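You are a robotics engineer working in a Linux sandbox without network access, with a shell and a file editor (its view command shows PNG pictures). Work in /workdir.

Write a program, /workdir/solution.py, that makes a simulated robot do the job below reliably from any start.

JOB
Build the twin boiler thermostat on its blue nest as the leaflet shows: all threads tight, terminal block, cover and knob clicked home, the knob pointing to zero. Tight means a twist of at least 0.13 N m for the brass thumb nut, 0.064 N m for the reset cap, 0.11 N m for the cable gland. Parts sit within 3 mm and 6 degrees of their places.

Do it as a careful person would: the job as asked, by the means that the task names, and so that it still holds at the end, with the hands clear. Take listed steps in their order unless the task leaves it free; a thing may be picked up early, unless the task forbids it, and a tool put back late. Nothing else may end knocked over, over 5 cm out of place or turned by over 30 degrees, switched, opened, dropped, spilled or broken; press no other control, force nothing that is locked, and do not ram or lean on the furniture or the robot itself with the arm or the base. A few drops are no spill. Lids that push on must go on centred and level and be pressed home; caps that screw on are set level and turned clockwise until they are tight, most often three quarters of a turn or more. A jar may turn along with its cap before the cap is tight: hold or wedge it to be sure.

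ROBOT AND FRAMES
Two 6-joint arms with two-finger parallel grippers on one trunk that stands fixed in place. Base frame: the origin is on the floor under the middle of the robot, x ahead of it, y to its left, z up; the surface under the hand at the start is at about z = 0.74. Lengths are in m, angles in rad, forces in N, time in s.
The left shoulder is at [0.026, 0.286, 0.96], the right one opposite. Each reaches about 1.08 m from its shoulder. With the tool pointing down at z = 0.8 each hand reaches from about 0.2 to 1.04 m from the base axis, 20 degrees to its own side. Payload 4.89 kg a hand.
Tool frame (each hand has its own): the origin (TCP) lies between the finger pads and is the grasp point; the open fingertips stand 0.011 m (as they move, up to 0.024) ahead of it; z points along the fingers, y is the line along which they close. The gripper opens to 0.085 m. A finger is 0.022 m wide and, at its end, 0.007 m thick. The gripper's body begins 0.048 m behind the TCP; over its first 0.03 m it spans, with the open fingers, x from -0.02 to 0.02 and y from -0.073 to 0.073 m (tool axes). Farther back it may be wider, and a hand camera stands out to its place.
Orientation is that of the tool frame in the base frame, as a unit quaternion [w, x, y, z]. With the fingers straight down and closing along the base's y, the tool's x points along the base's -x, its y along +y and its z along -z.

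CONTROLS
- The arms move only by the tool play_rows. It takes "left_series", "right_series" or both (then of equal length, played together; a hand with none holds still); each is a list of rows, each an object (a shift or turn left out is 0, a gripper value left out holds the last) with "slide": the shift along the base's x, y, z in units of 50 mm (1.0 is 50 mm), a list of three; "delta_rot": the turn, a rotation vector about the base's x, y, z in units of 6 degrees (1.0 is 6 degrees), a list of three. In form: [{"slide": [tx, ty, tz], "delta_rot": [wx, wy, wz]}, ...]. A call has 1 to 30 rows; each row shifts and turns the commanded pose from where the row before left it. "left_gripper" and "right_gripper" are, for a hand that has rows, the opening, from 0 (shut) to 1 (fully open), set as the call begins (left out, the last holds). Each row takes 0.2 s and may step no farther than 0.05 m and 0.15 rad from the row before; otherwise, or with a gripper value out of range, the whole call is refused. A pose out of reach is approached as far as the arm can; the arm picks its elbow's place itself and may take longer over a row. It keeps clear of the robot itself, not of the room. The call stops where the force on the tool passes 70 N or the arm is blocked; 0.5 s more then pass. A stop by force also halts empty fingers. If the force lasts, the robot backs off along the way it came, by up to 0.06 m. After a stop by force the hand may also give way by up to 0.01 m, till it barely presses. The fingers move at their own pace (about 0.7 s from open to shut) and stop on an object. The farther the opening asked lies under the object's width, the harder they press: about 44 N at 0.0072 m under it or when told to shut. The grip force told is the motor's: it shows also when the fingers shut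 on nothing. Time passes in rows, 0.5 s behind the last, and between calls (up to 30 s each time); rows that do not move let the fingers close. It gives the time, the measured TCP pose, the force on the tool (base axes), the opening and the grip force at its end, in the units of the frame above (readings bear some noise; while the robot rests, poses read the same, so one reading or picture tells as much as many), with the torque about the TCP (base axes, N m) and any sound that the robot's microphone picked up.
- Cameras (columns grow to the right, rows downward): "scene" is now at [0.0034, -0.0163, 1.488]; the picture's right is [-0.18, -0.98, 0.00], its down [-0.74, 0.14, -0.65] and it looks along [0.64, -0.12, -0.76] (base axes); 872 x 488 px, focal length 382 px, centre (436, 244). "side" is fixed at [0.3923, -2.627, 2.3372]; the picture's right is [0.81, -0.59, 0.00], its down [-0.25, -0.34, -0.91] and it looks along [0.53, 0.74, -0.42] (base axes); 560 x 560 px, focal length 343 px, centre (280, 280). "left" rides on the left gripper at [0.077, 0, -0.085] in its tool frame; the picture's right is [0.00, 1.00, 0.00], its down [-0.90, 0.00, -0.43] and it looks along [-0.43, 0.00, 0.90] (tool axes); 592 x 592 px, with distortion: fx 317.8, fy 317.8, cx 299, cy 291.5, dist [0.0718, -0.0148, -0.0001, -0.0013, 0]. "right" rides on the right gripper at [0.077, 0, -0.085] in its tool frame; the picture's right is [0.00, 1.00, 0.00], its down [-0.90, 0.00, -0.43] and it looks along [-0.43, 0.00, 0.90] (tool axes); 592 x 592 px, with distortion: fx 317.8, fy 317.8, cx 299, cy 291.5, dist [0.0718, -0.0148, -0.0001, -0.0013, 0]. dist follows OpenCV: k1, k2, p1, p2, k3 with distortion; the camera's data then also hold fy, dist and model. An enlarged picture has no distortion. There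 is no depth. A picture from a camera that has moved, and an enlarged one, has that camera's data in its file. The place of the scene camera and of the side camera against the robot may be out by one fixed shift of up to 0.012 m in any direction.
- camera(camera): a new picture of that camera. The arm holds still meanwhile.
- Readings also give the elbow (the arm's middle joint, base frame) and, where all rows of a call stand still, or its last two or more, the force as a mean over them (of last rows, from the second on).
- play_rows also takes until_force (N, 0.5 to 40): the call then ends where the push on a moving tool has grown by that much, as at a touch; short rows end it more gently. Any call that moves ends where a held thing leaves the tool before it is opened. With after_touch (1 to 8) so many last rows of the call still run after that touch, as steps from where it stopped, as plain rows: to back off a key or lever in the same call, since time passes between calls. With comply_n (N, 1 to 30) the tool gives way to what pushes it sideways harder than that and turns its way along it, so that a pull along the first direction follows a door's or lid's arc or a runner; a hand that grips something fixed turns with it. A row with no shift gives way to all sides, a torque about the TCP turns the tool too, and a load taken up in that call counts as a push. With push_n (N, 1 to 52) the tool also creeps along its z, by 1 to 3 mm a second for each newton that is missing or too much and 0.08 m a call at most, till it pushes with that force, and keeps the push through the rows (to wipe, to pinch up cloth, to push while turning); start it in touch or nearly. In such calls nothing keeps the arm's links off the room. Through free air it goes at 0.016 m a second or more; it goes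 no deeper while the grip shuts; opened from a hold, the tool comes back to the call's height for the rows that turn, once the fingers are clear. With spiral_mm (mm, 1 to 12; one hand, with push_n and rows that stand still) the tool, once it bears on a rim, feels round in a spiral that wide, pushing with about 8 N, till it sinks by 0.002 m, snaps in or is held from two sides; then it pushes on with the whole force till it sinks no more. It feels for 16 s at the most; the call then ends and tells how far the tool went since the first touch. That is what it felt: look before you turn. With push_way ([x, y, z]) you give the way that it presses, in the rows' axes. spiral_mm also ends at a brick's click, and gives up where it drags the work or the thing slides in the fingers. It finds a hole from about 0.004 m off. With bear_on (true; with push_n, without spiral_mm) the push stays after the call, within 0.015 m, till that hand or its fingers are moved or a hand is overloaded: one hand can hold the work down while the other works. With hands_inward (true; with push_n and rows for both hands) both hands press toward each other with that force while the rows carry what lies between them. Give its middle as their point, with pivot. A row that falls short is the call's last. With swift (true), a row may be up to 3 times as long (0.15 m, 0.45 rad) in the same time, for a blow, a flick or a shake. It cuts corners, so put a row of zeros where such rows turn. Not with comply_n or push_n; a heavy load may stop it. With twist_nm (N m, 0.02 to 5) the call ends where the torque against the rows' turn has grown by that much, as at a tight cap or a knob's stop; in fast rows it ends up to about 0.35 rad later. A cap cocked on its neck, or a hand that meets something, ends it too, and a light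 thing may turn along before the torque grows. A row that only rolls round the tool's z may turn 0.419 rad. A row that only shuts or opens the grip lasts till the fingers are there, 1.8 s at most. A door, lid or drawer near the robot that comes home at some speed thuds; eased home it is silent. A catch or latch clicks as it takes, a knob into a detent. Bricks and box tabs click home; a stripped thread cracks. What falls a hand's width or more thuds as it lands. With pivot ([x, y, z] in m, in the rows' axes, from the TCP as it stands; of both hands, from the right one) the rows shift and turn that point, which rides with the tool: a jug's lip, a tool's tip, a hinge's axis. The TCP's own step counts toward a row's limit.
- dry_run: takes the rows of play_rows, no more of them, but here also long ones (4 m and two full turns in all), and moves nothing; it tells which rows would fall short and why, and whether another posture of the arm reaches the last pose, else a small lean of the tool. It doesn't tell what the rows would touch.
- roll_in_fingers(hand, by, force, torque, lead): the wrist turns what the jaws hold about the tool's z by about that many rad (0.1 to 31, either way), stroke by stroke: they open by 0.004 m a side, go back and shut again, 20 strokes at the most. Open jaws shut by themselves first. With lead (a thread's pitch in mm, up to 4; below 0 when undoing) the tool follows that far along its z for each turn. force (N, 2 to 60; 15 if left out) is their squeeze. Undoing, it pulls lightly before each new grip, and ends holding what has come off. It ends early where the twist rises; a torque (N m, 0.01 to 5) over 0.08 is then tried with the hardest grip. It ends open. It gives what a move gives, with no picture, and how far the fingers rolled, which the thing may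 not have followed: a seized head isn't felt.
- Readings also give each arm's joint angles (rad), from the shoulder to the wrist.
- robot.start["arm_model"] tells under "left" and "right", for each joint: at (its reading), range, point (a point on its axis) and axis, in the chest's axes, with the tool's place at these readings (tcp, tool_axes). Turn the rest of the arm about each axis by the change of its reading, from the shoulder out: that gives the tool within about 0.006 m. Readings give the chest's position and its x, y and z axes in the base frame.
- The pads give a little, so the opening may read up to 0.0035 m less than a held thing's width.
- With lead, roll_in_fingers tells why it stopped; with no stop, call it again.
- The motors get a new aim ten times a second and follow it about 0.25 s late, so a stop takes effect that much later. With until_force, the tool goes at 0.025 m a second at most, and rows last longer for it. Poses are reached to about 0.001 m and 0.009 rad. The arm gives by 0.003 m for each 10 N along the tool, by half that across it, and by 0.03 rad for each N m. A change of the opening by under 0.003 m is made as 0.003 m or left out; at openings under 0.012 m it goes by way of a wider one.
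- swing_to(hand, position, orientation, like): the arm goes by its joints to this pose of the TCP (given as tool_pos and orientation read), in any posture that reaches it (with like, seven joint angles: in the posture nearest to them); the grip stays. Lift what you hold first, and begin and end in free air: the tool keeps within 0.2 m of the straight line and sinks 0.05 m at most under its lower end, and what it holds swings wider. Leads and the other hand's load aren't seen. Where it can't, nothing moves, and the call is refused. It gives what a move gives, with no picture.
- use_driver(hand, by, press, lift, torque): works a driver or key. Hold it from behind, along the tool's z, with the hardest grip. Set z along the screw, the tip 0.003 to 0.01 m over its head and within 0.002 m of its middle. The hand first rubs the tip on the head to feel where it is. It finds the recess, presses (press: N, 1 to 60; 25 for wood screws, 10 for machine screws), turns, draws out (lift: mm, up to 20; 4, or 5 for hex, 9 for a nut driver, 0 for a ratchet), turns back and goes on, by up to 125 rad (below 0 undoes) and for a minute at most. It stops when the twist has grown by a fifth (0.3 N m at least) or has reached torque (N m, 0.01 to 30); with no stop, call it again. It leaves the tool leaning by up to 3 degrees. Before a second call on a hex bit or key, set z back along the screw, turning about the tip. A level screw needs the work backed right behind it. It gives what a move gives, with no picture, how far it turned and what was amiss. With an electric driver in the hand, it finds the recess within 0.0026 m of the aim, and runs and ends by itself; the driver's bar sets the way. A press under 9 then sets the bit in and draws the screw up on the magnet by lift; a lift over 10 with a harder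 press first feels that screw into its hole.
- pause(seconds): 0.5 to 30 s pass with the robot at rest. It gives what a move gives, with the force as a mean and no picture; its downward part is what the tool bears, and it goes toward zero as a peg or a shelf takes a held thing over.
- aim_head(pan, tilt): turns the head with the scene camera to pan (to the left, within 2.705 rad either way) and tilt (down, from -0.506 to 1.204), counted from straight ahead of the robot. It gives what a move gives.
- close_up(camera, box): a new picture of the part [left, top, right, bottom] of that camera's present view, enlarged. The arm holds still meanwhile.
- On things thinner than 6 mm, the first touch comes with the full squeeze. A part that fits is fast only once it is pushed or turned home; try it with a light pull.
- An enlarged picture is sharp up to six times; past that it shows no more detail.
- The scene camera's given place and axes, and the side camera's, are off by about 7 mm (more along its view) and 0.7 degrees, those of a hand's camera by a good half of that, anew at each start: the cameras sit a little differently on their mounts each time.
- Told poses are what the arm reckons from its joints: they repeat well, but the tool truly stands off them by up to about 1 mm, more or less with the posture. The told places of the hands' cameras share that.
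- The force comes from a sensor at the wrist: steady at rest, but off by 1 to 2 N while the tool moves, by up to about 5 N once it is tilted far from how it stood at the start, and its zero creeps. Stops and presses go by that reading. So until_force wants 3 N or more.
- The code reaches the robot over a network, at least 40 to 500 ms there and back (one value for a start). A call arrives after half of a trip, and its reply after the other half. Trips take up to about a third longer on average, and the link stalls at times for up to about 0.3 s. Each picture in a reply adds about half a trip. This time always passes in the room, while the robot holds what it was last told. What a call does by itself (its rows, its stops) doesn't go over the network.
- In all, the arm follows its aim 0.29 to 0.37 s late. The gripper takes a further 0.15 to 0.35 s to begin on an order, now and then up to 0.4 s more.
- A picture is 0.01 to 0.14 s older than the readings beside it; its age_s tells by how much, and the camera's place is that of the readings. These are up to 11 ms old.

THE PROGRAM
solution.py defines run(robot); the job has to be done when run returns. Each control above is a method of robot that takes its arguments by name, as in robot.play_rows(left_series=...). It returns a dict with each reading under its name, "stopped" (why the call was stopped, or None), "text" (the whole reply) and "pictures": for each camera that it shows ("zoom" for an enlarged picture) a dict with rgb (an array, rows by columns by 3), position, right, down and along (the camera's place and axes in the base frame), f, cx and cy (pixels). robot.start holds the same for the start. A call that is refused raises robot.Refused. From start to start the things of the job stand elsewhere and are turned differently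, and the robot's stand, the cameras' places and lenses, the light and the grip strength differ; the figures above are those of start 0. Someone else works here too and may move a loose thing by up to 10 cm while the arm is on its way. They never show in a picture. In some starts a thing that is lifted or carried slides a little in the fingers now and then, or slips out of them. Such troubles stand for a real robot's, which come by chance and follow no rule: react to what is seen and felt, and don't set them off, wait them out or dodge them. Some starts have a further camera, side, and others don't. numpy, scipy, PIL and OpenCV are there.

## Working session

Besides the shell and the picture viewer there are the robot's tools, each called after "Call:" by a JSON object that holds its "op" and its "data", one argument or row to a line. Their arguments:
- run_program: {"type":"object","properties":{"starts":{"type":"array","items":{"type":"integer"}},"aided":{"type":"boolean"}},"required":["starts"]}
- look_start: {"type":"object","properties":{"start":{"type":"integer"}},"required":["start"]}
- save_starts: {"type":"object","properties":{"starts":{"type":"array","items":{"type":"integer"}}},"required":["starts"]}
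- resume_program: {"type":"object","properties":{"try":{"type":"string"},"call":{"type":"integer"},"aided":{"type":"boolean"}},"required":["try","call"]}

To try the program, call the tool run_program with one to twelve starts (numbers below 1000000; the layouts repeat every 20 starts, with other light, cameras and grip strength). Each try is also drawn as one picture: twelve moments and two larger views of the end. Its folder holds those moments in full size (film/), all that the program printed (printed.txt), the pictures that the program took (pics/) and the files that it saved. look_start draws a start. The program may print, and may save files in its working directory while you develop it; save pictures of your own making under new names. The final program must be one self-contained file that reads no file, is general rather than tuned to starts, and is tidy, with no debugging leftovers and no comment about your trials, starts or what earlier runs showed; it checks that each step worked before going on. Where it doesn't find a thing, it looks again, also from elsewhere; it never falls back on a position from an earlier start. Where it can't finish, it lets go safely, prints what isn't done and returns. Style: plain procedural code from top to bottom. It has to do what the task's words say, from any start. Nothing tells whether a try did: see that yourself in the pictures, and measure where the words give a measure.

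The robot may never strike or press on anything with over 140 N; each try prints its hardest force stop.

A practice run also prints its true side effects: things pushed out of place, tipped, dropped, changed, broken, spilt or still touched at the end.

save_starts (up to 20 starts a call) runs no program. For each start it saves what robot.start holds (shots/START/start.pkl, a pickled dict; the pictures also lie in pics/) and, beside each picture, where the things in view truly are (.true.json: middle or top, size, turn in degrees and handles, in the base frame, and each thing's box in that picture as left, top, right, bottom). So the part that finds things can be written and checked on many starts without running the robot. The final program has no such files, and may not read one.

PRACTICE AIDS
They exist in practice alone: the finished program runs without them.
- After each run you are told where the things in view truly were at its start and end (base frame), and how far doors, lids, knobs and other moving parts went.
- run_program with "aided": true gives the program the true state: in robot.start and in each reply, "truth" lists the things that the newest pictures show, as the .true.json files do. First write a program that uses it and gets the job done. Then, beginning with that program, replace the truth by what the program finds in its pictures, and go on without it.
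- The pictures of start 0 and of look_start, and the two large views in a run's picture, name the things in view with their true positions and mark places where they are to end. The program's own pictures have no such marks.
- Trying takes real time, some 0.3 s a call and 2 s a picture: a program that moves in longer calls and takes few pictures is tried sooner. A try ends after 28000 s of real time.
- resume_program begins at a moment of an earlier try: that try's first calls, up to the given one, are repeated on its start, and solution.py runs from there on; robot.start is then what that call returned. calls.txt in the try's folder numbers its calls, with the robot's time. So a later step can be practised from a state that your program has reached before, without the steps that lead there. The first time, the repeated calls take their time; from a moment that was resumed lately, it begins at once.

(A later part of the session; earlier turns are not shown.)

View /workdir/runs/002_start0/film.png

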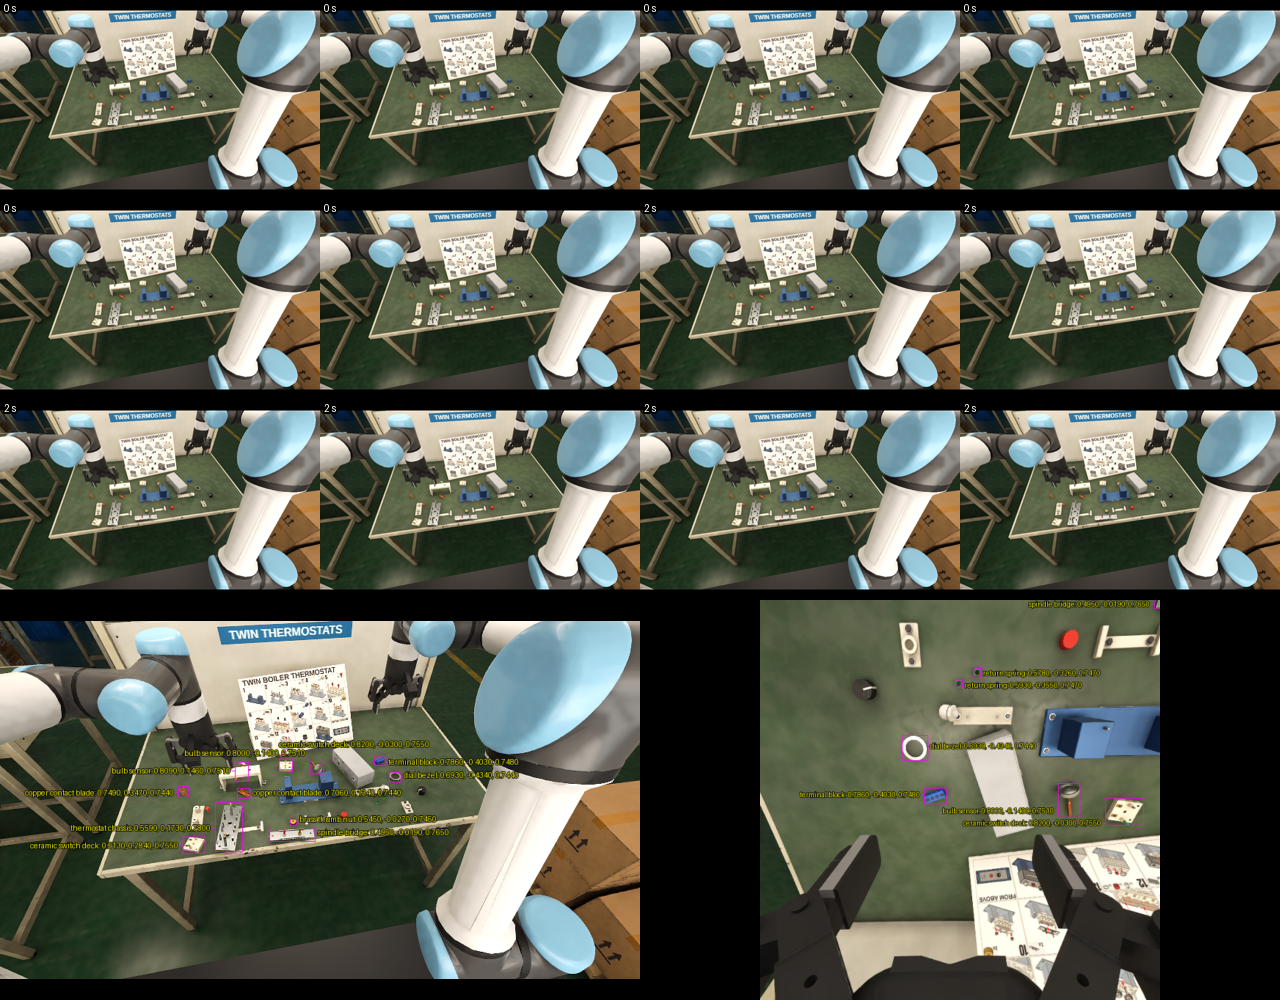

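View /workdir/runs/002_start0/pics/001_zoom.png

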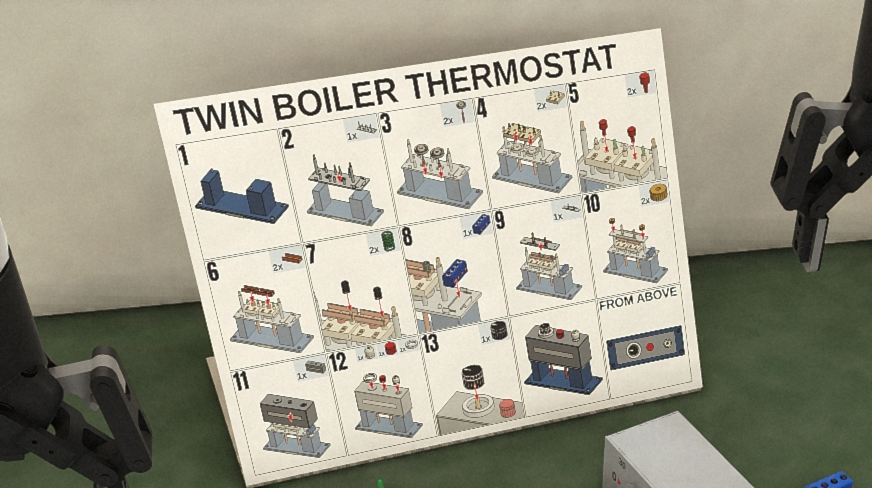

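View /workdir/runs/002_start0/pics/002_zoom.png

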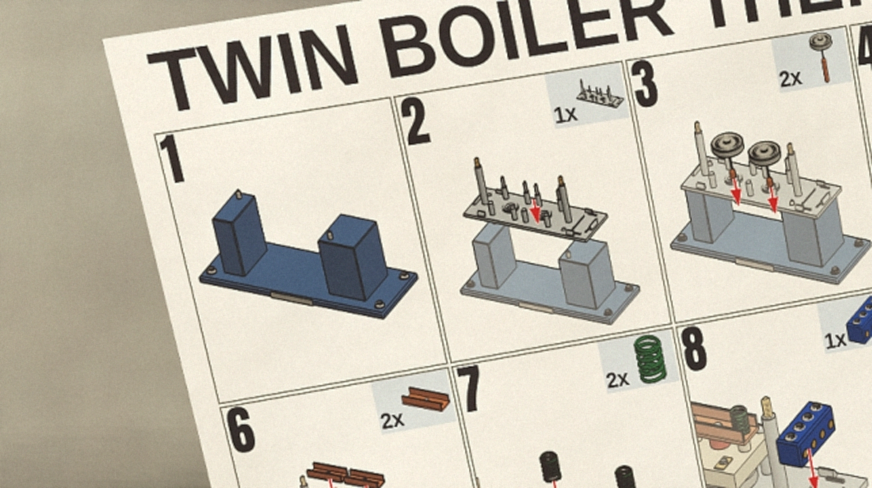

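View /workdir/runs/002_start0/pics/006_zoom.png

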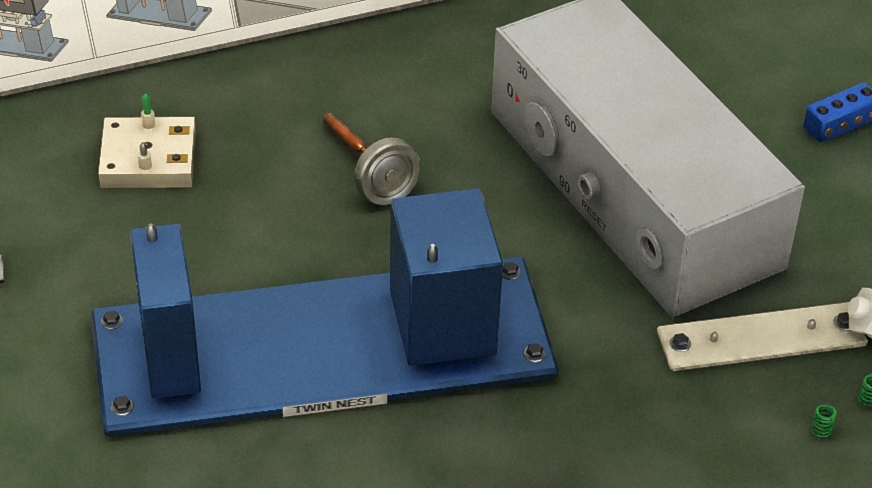

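View /workdir/runs/002_start0/pics/007_zoom.png

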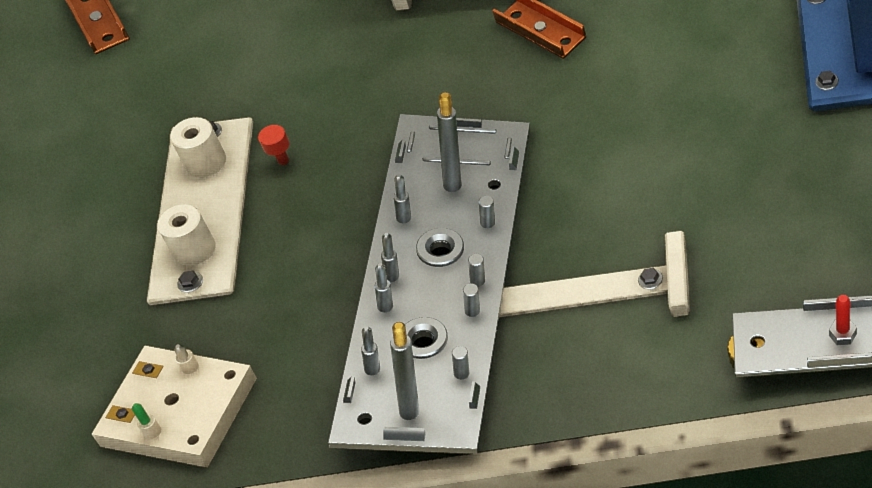

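View /workdir/runs/002_start0/pics/008_zoom.png

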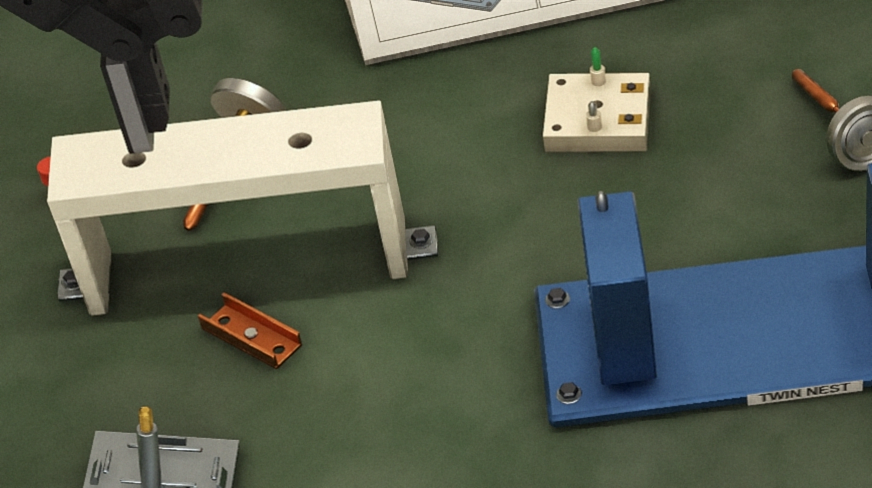

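View /workdir/runs/002_start0/pics/009_zoom.png

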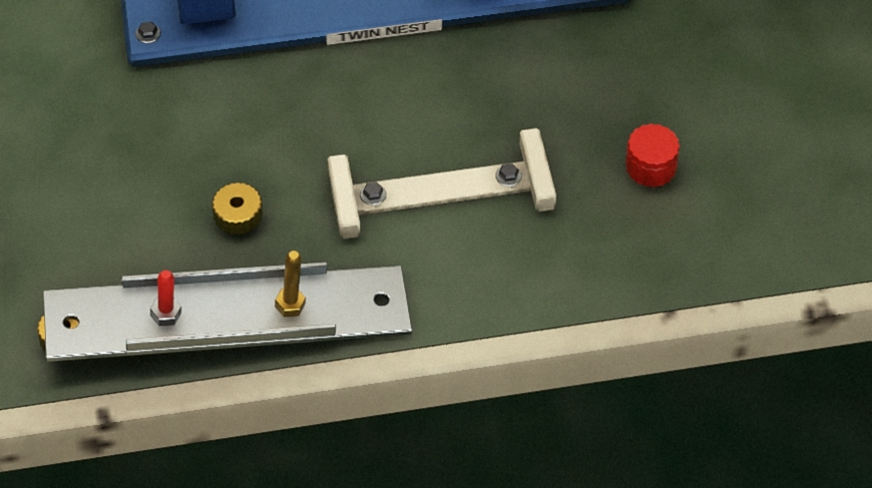

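View /workdir/runs/002_start0/pics/010_zoom.png

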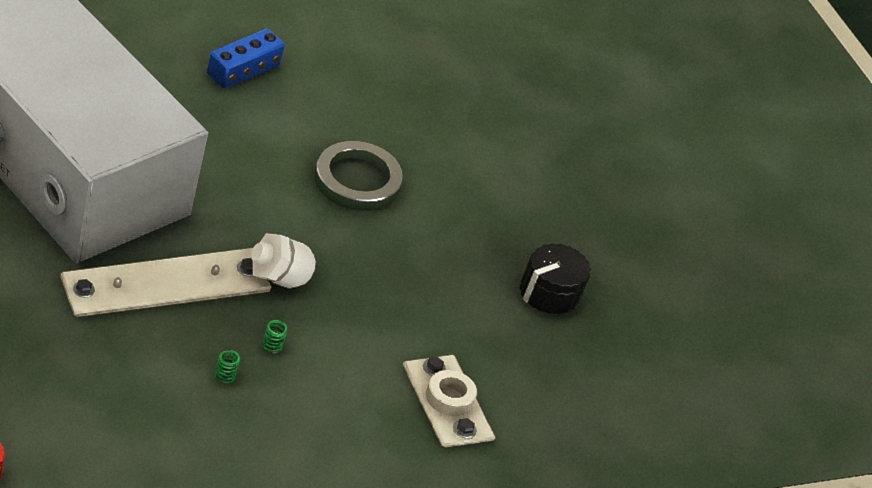

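```bash
cd /workdir; python3 -c "
import json,collections
D=collections.defaultdict(list)
for s in range(20):
  seen={}
  for c in ['scene','left','right','side']:
    try: d=json.load(open(f'shots/{s}/pics/000_{c}.true.json'))
    except: continue
    for t in d['things']: seen[(t['name'],tuple(t['centre']))]=t
  for t in seen.values(): D[t['name']].append((s,t))
for n,l in D.items():
  print(n,len(l),set(tuple(t['size']) for s,t in l), set(k for s,t in l for k in t))
  print('   tilt/z',collections.Counter((t['tilt'],t['centre'][2]) for s,t in l).most_common())
  import numpy as np
  c=np.array([t['centre'] for s,t in l]); print('   ',c.min(0),c.max(0))
"
```

```text
thermostat chassis 20 {(0.176, 0.058, 0.066)} {'centre', 'foot_top_z', 'tilt', 'yaw', 'size', 'name', 'box'}
   tilt/z [((0, 0.783), 8), ((0, 0.773), 2), ((10, 0.78), 1), ((5, 0.78), 1), ((5, 0.781), 1), ((1, 0.775), 1), ((4, 0.775), 1), ((4, 0.782), 1), ((13, 0.781), 1), ((9, 0.78), 1), ((8, 0.781), 1), ((11, 0.78), 1)]
    [ 0.495 -0.194  0.773] [0.903 0.439 0.783]
bulb sensor 40 {(0.036, 0.036, 0.076)} {'centre', 'foot_top_z', 'tilt', 'yaw', 'size', 'name', 'box'}
   tilt/z [((77, 0.751), 34), ((7, 0.786), 1), ((86, 0.756), 1), ((84, 0.755), 1), ((75, 0.758), 1), ((70, 0.755), 1), ((77, 0.759), 1)]
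    [ 0.48  -0.357  0.751] [1.082 0.5   0.786]
ceramic switch deck 40 {(0.044, 0.048, 0.031)} {'centre', 'foot_top_z', 'tilt', 'yaw', 'size', 'name', 'box'}
   tilt/z [((0, 0.755), 40)]
    [ 0.463 -0.372  0.755] [0.953 0.504 0.755]
push pin 37 {(0.012, 0.012, 0.021)} {'centre', 'foot_top_z', 'tilt', 'yaw', 'size', 'name', 'box'}
   tilt/z [((0, 0.75), 37)]
    [ 0.444 -0.344  0.75 ] [0.906 0.446 0.75 ]
copper contact blade 38 {(0.044, 0.017, 0.009)} {'centre', 'foot_top_z', 'tilt', 'yaw', 'size', 'name', 'box'}
   tilt/z [((0, 0.744), 37), ((0, 0.745), 1)]
    [ 0.45  -0.344  0.744] [0.949 0.512 0.745]
return spring 37 {(0.01, 0.01, 0.014)} {'centre', 'foot_top_z', 'tilt', 'yaw', 'size', 'name', 'box'}
   tilt/z [((0, 0.747), 37)]
    [ 0.48  -0.728  0.747] [0.931 0.165 0.747]
spindle bridge 20 {(0.14, 0.031, 0.037)} {'centre', 'foot_top_z', 'tilt', 'yaw', 'size', 'name', 'box'}
   tilt/z [((0, 0.758), 8), ((7, 0.767), 2), ((5, 0.765), 1), ((8, 0.768), 1), ((0, 0.766), 1), ((29, 0.764), 1), ((7, 0.76), 1), ((1, 0.768), 1), ((4, 0.763), 1), ((4, 0.762), 1), ((22, 0.763), 1), ((13, 0.765), 1)]
    [ 0.493 -0.485  0.758] [0.87  0.187 0.768]
dial bezel 20 {(0.044, 0.044, 0.008)} {'centre', 'foot_top_z', 'tilt', 'yaw', 'size', 'name', 'box'}
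   tilt/z [((0, 0.744), 20)]
    [ 0.301 -0.712  0.744] [ 0.896 -0.129  0.744]
terminal block 20 {(0.016, 0.04, 0.016)} {'centre', 'foot_top_z', 'tilt', 'yaw', 'size', 'name', 'box'}
   tilt/z [((0, 0.748), 20)]
    [ 0.463 -0.68   0.748] [0.933 0.093 0.748]
brass thumb nut 40 {(0.02, 0.02, 0.011)} {'centre', 'foot_top_z', 'tilt', 'yaw', 'size', 'name', 'box'}
   tilt/z [((0, 0.745), 38), ((1, 0.746), 1), ((4, 0.746), 1)]
    [ 0.402 -0.606  0.745] [0.891 0.124 0.746]
thermostat cover 5 {(0.176, 0.058, 0.077)} {'centre', 'foot_top_z', 'tilt', 'yaw', 'size', 'name', 'box'}
   tilt/z [((90, 0.769), 5)]
    [ 0.696 -0.425  0.769] [ 0.904 -0.22   0.769]
pointer knob 2 {(0.029, 0.029, 0.021)} {'centre', 'foot_top_z', 'tilt', 'yaw', 'size', 'name', 'box'}
   tilt/z [((0, 0.75), 2)]
    [ 0.59  -0.347  0.75 ] [ 0.794 -0.22   0.75 ]
reset cap 1 {(0.021, 0.021, 0.016)} {'centre', 'foot_top_z', 'tilt', 'yaw', 'size', 'name'}
   tilt/z [((0, 0.748), 1)]
    [0.593 0.009 0.748] [0.593 0.009 0.748]
```

```bash
cd /workdir; mkdir -p dev view; cat > dev/topview.py <<'EOF'
import pickle,numpy as np,cv2,json
tiles=[]
for s in range(20):
    d=pickle.load(open(f'shots/{s}/start.pkl','rb'))
    p=d['pictures']['scene']
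    res=0.0022
    xs=np.arange(1.2,0.25,-res); ys=np.arange(0.72,-0.82,-res)
    X,Y=np.meshgrid(xs,ys,indexing='ij')
    P=np.stack([X,Y,np.full_like(X,0.745)],-1)-p['position']
    u=p['cx']+p['f']*(P@p['right'])/(P@p['along']); v=p['cy']+p['f']*(P@p['down'])/(P@p['along'])
    im=cv2.remap(p['rgb'],u.astype('f4'),v.astype('f4'),cv2.INTER_CUBIC)
    cv2.putText(im,str(s),(5,25),0,0.9,(255,255,0),2)
    tiles.append(im)
    print(s,d['left_tool_pos'],d['right_tool_pos'],d['chest position'],d['head pan, tilt'],p['position'],p['f'],p['rgb'].shape,d['pictures']['left']['f'],d['pictures']['left']['rgb'].shape,d['pictures']['left'].get('dist'),np.round(d['pictures']['left']['position']-d['left_tool_pos'],4),d['pictures']['left']['along'])
for k in range(4):
    t=tiles[k*6:k*6+6]
    while len(t)<6: t.append(np.zeros_like(tiles[0]))
    cv2.imwrite(f'view/top{k}.jpg',np.vstack([np.hstack(t[i:i+2]) for i in (0,2,4)])[...,::-1])
EOF
python3 dev/topview.py; python3 -c "
import cv2,scipy,numpy;print(cv2.__version__,scipy.__version__,numpy.__version__)
import importlib
for m in ['torch','numba','sklearn','matplotlib','mujoco','skimage']:
    print(m, importlib.util.find_spec(m) is not None)
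"; which gcc g++ cc clang
```

```text
0 [0.537, 0.1609, 1.0249] [0.6833, -0.3508, 1.048] [-0.0001, -0.0001, 0.9599] [-0.18, 0.859] [ 0.0034 -0.0163  1.488 ] 381.5 (488, 872, 3) 317.8 (592, 592, 3) [ 0.0718 -0.0148 -0.0001 -0.0013  0.    ] [-0.0779 -0.0009  0.0849] [ 4.320e-01 -1.000e-04 -9.018e-01]
1 [0.5518, 0.101, 1.0322] [0.6986, -0.3911, 1.0581] [0.0001, 0.0001, 0.9601] [-0.093, 0.869] [ 0.0037 -0.0082  1.4869] 365.2 (488, 872, 3) 317.8 (592, 592, 3) [ 0.0718 -0.0148 -0.0001 -0.0013  0.    ] [-0.0781  0.0002  0.0849] [ 0.4311 -0.0024 -0.9023]
2 [0.5339, 0.1708, 1.0332] [0.6612, -0.3244, 1.0738] [-0.0, -0.0001, 0.96] [-0.124, 0.827] [ 0.0062 -0.0114  1.4908] 366.9 (488, 872, 3) 317.8 (592, 592, 3) [ 0.0718 -0.0148 -0.0001 -0.0013  0.    ] [-0.0761  0.0008  0.0847] [ 4.294e-01 -1.000e-04 -9.031e-01]
3 [0.6236, 0.3195, 1.0484] [0.5124, -0.2276, 1.093] [0.0001, 0.0, 0.96] [-0.047, 0.878] [ 0.0034 -0.0043  1.4862] 302.5 (488, 872, 3) 317.8 (592, 592, 3) [ 0.0718 -0.0148 -0.0001 -0.0013  0.    ] [-0.0778  0.0005  0.0849] [ 4.302e-01 -1.000e-04 -9.028e-01]
4 [0.61, 0.1295, 1.0519] [0.5224, -0.3162, 1.1146] [-0.0001, -0.0, 0.96] [-0.103, 0.85] [ 0.005  -0.0095  1.4888] 364.6 (488, 872, 3) 317.8 (592, 592, 3) [ 0.0718 -0.0148 -0.0001 -0.0013  0.    ] [-0.0764  0.0012  0.0849] [ 4.303e-01 -9.000e-04 -9.026e-01]
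5 [0.6025, 0.3409, 1.0553] [0.5949, -0.2121, 1.0743] [-0.0, 0.0, 0.96] [0.012, 0.88] [3.6000e-03 1.0000e-03 1.4861e+00] 348.5 (488, 872, 3) 317.8 (592, 592, 3) [ 0.0718 -0.0148 -0.0001 -0.0013  0.    ] [-0.078   0.0007  0.0848] [ 4.314e-01 -1.000e-04 -9.021e-01]
6 [0.6276, 0.4713, 1.096] [0.5579, -0.0502, 1.085] [-0.0001, 0.0, 0.9601] [0.133, 0.862] [0.0039 0.0119 1.4877] 388.3 (488, 872, 3) 317.8 (592, 592, 3) [ 0.0718 -0.0148 -0.0001 -0.0013  0.    ] [-0.0763 -0.0009  0.0849] [ 4.280e-01  2.000e-04 -9.038e-01]
7 [0.5167, 0.2173, 1.1071] [0.5067, -0.2386, 1.096] [-0.0, -0.0001, 0.9602] [0.0, 0.859] [ 0.0049 -0.      1.488 ] 390.0 (488, 872, 3) 317.8 (592, 592, 3) [ 0.0718 -0.0148 -0.0001 -0.0013  0.    ] [-0.0782 -0.0006  0.0846] [ 0.4311  0.001  -0.9024]
8 [0.5428, 0.4033, 1.1026] [0.5479, -0.117, 1.0646] [0.0001, 0.0001, 0.9602] [0.014, 0.883] [3.2000e-03 1.3000e-03 1.4857e+00] 373.7 (488, 872, 3) 317.8 (592, 592, 3) [ 0.0718 -0.0148 -0.0001 -0.0013  0.    ] [-0.0776  0.0012  0.0847] [ 0.4282 -0.0011 -0.9037]
9 [0.5383, 0.1563, 1.0942] [0.6445, -0.2985, 1.0444] [0.0, 0.0001, 0.9601] [-0.12, 0.806] [ 0.0076 -0.0113  1.4929] 402.9 (488, 872, 3) 317.8 (592, 592, 3) [ 0.0718 -0.0148 -0.0001 -0.0013  0.    ] [-0.0764  0.0007  0.0848] [ 4.304e-01 -5.000e-04 -9.027e-01]
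10 [0.6138, 0.3057, 1.0754] [0.6081, -0.1816, 1.0251] [0.0001, -0.0001, 0.9599] [-0.099, 0.813] [ 0.0074 -0.0093  1.4921] 389.8 (488, 872, 3) 317.8 (592, 592, 3) [ 0.0718 -0.0148 -0.0001 -0.0013  0.    ] [-0.0763  0.0014  0.0848] [ 4.297e-01  1.000e-04 -9.030e-01]
11 [0.6489, 0.3439, 1.1182] [0.6142, -0.2952, 1.0187] [0.0, -0.0001, 0.9599] [-0.063, 0.813] [ 0.0077 -0.0059  1.4922] 323.9 (488, 872, 3) 317.8 (592, 592, 3) [ 0.0718 -0.0148 -0.0001 -0.0013  0.    ] [-0.0757  0.0009  0.0848] [ 0.4298  0.0016 -0.9029]
12 [0.469, -0.0702, 1.0929] [0.4334, -0.6328, 1.0629] [0.0001, -0.0001, 0.96] [-0.593, 0.799] [-0.0074 -0.053   1.4934] 345.1 (488, 872, 3) 317.8 (592, 592, 3) [ 0.0718 -0.0148 -0.0001 -0.0013  0.    ] [-0.0777  0.0001  0.0846] [ 0.4307 -0.001  -0.9026]
13 [0.534, 0.1703, 1.096] [0.685, -0.2857, 1.0164] [-0.0, 0.0, 0.9599] [0.031, 0.881] [0.0033 0.0028 1.4859] 358.7 (488, 872, 3) 317.8 (592, 592, 3) [ 0.0718 -0.0148 -0.0001 -0.0013  0.    ] [-0.0756  0.0007  0.0847] [ 4.305e-01  4.000e-04 -9.026e-01]
14 [0.5461, 0.1268, 1.045] [0.6838, -0.3673, 1.0507] [0.0001, -0.0, 0.96] [-0.23, 0.653] [ 0.014  -0.0234  1.508 ] 302.1 (488, 872, 3) 317.8 (592, 592, 3) [ 0.0718 -0.0148 -0.0001 -0.0013  0.    ] [-0.0757  0.0004  0.0849] [ 4.297e-01  1.000e-04 -9.030e-01]
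15 [0.5134, 0.3513, 1.0483] [0.622, -0.211, 1.1134] [0.0002, -0.0002, 0.9601] [0.031, 0.794] [0.0089 0.003  1.4939] 338.9 (488, 872, 3) 317.8 (592, 592, 3) [ 0.0718 -0.0148 -0.0001 -0.0013  0.    ] [-0.0757  0.0008  0.0849] [ 4.313e-01  1.000e-04 -9.022e-01]
16 [0.5318, 0.1753, 1.1116] [0.5217, -0.2058, 1.0382] [-0.0001, 0.0, 0.96] [-0.066, 0.775] [ 0.01   -0.0063  1.4959] 390.9 (488, 872, 3) 317.8 (592, 592, 3) [ 0.0718 -0.0148 -0.0001 -0.0013  0.    ] [-0.0762  0.0015  0.0845] [ 4.314e-01 -8.000e-04 -9.022e-01]
17 [0.6682, 0.3453, 1.0181] [0.6121, -0.2515, 1.0367] [-0.0002, -0.0002, 0.9602] [-0.103, 0.826] [ 0.0066 -0.0096  1.4911] 300.2 (488, 872, 3) 317.8 (592, 592, 3) [ 0.0718 -0.0148 -0.0001 -0.0013  0.    ] [-0.0764 -0.0015  0.085 ] [ 4.309e-01 -1.000e-04 -9.025e-01]
18 [0.5053, 0.2417, 1.0883] [0.6225, -0.3178, 1.0949] [0.0, -0.0, 0.96] [0.066, 0.826] [0.0069 0.0062 1.4911] 363.4 (488, 872, 3) 317.8 (592, 592, 3) [ 0.0718 -0.0148 -0.0001 -0.0013  0.    ] [-0.0766  0.0013  0.0847] [ 4.302e-01  5.000e-04 -9.027e-01]
19 [0.5165, 0.311, 1.0838] [0.6895, -0.2497, 1.0315] [-0.0001, -0.0001, 0.9598] [0.037, 0.82] [0.0073 0.0035 1.4914] 313.0 (488, 872, 3) 317.8 (592, 592, 3) [ 0.0718 -0.0148 -0.0001 -0.0013  0.    ] [-0.0775 -0.0007  0.0849] [ 0.4309 -0.001  -0.9024]
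4.12.0 1.16.1 2.3.5
torch False
numba False
sklearn False
matplotlib False
mujoco True
skimage Falsewhich: no gcc in (/usr/local/sbin:/usr/local/bin:/usr/sbin:/usr/bin:/sbin:/bin)
which: no g++ in (/usr/local/sbin:/usr/local/bin:/usr/sbin:/usr/bin:/sbin:/bin)
which: no cc in (/usr/local/sbin:/usr/local/bin:/usr/sbin:/usr/bin:/sbin:/bin)
which: no clang in (/usr/local/sbin:/usr/local/bin:/usr/sbin:/usr/bin:/sbin:/bin)
```

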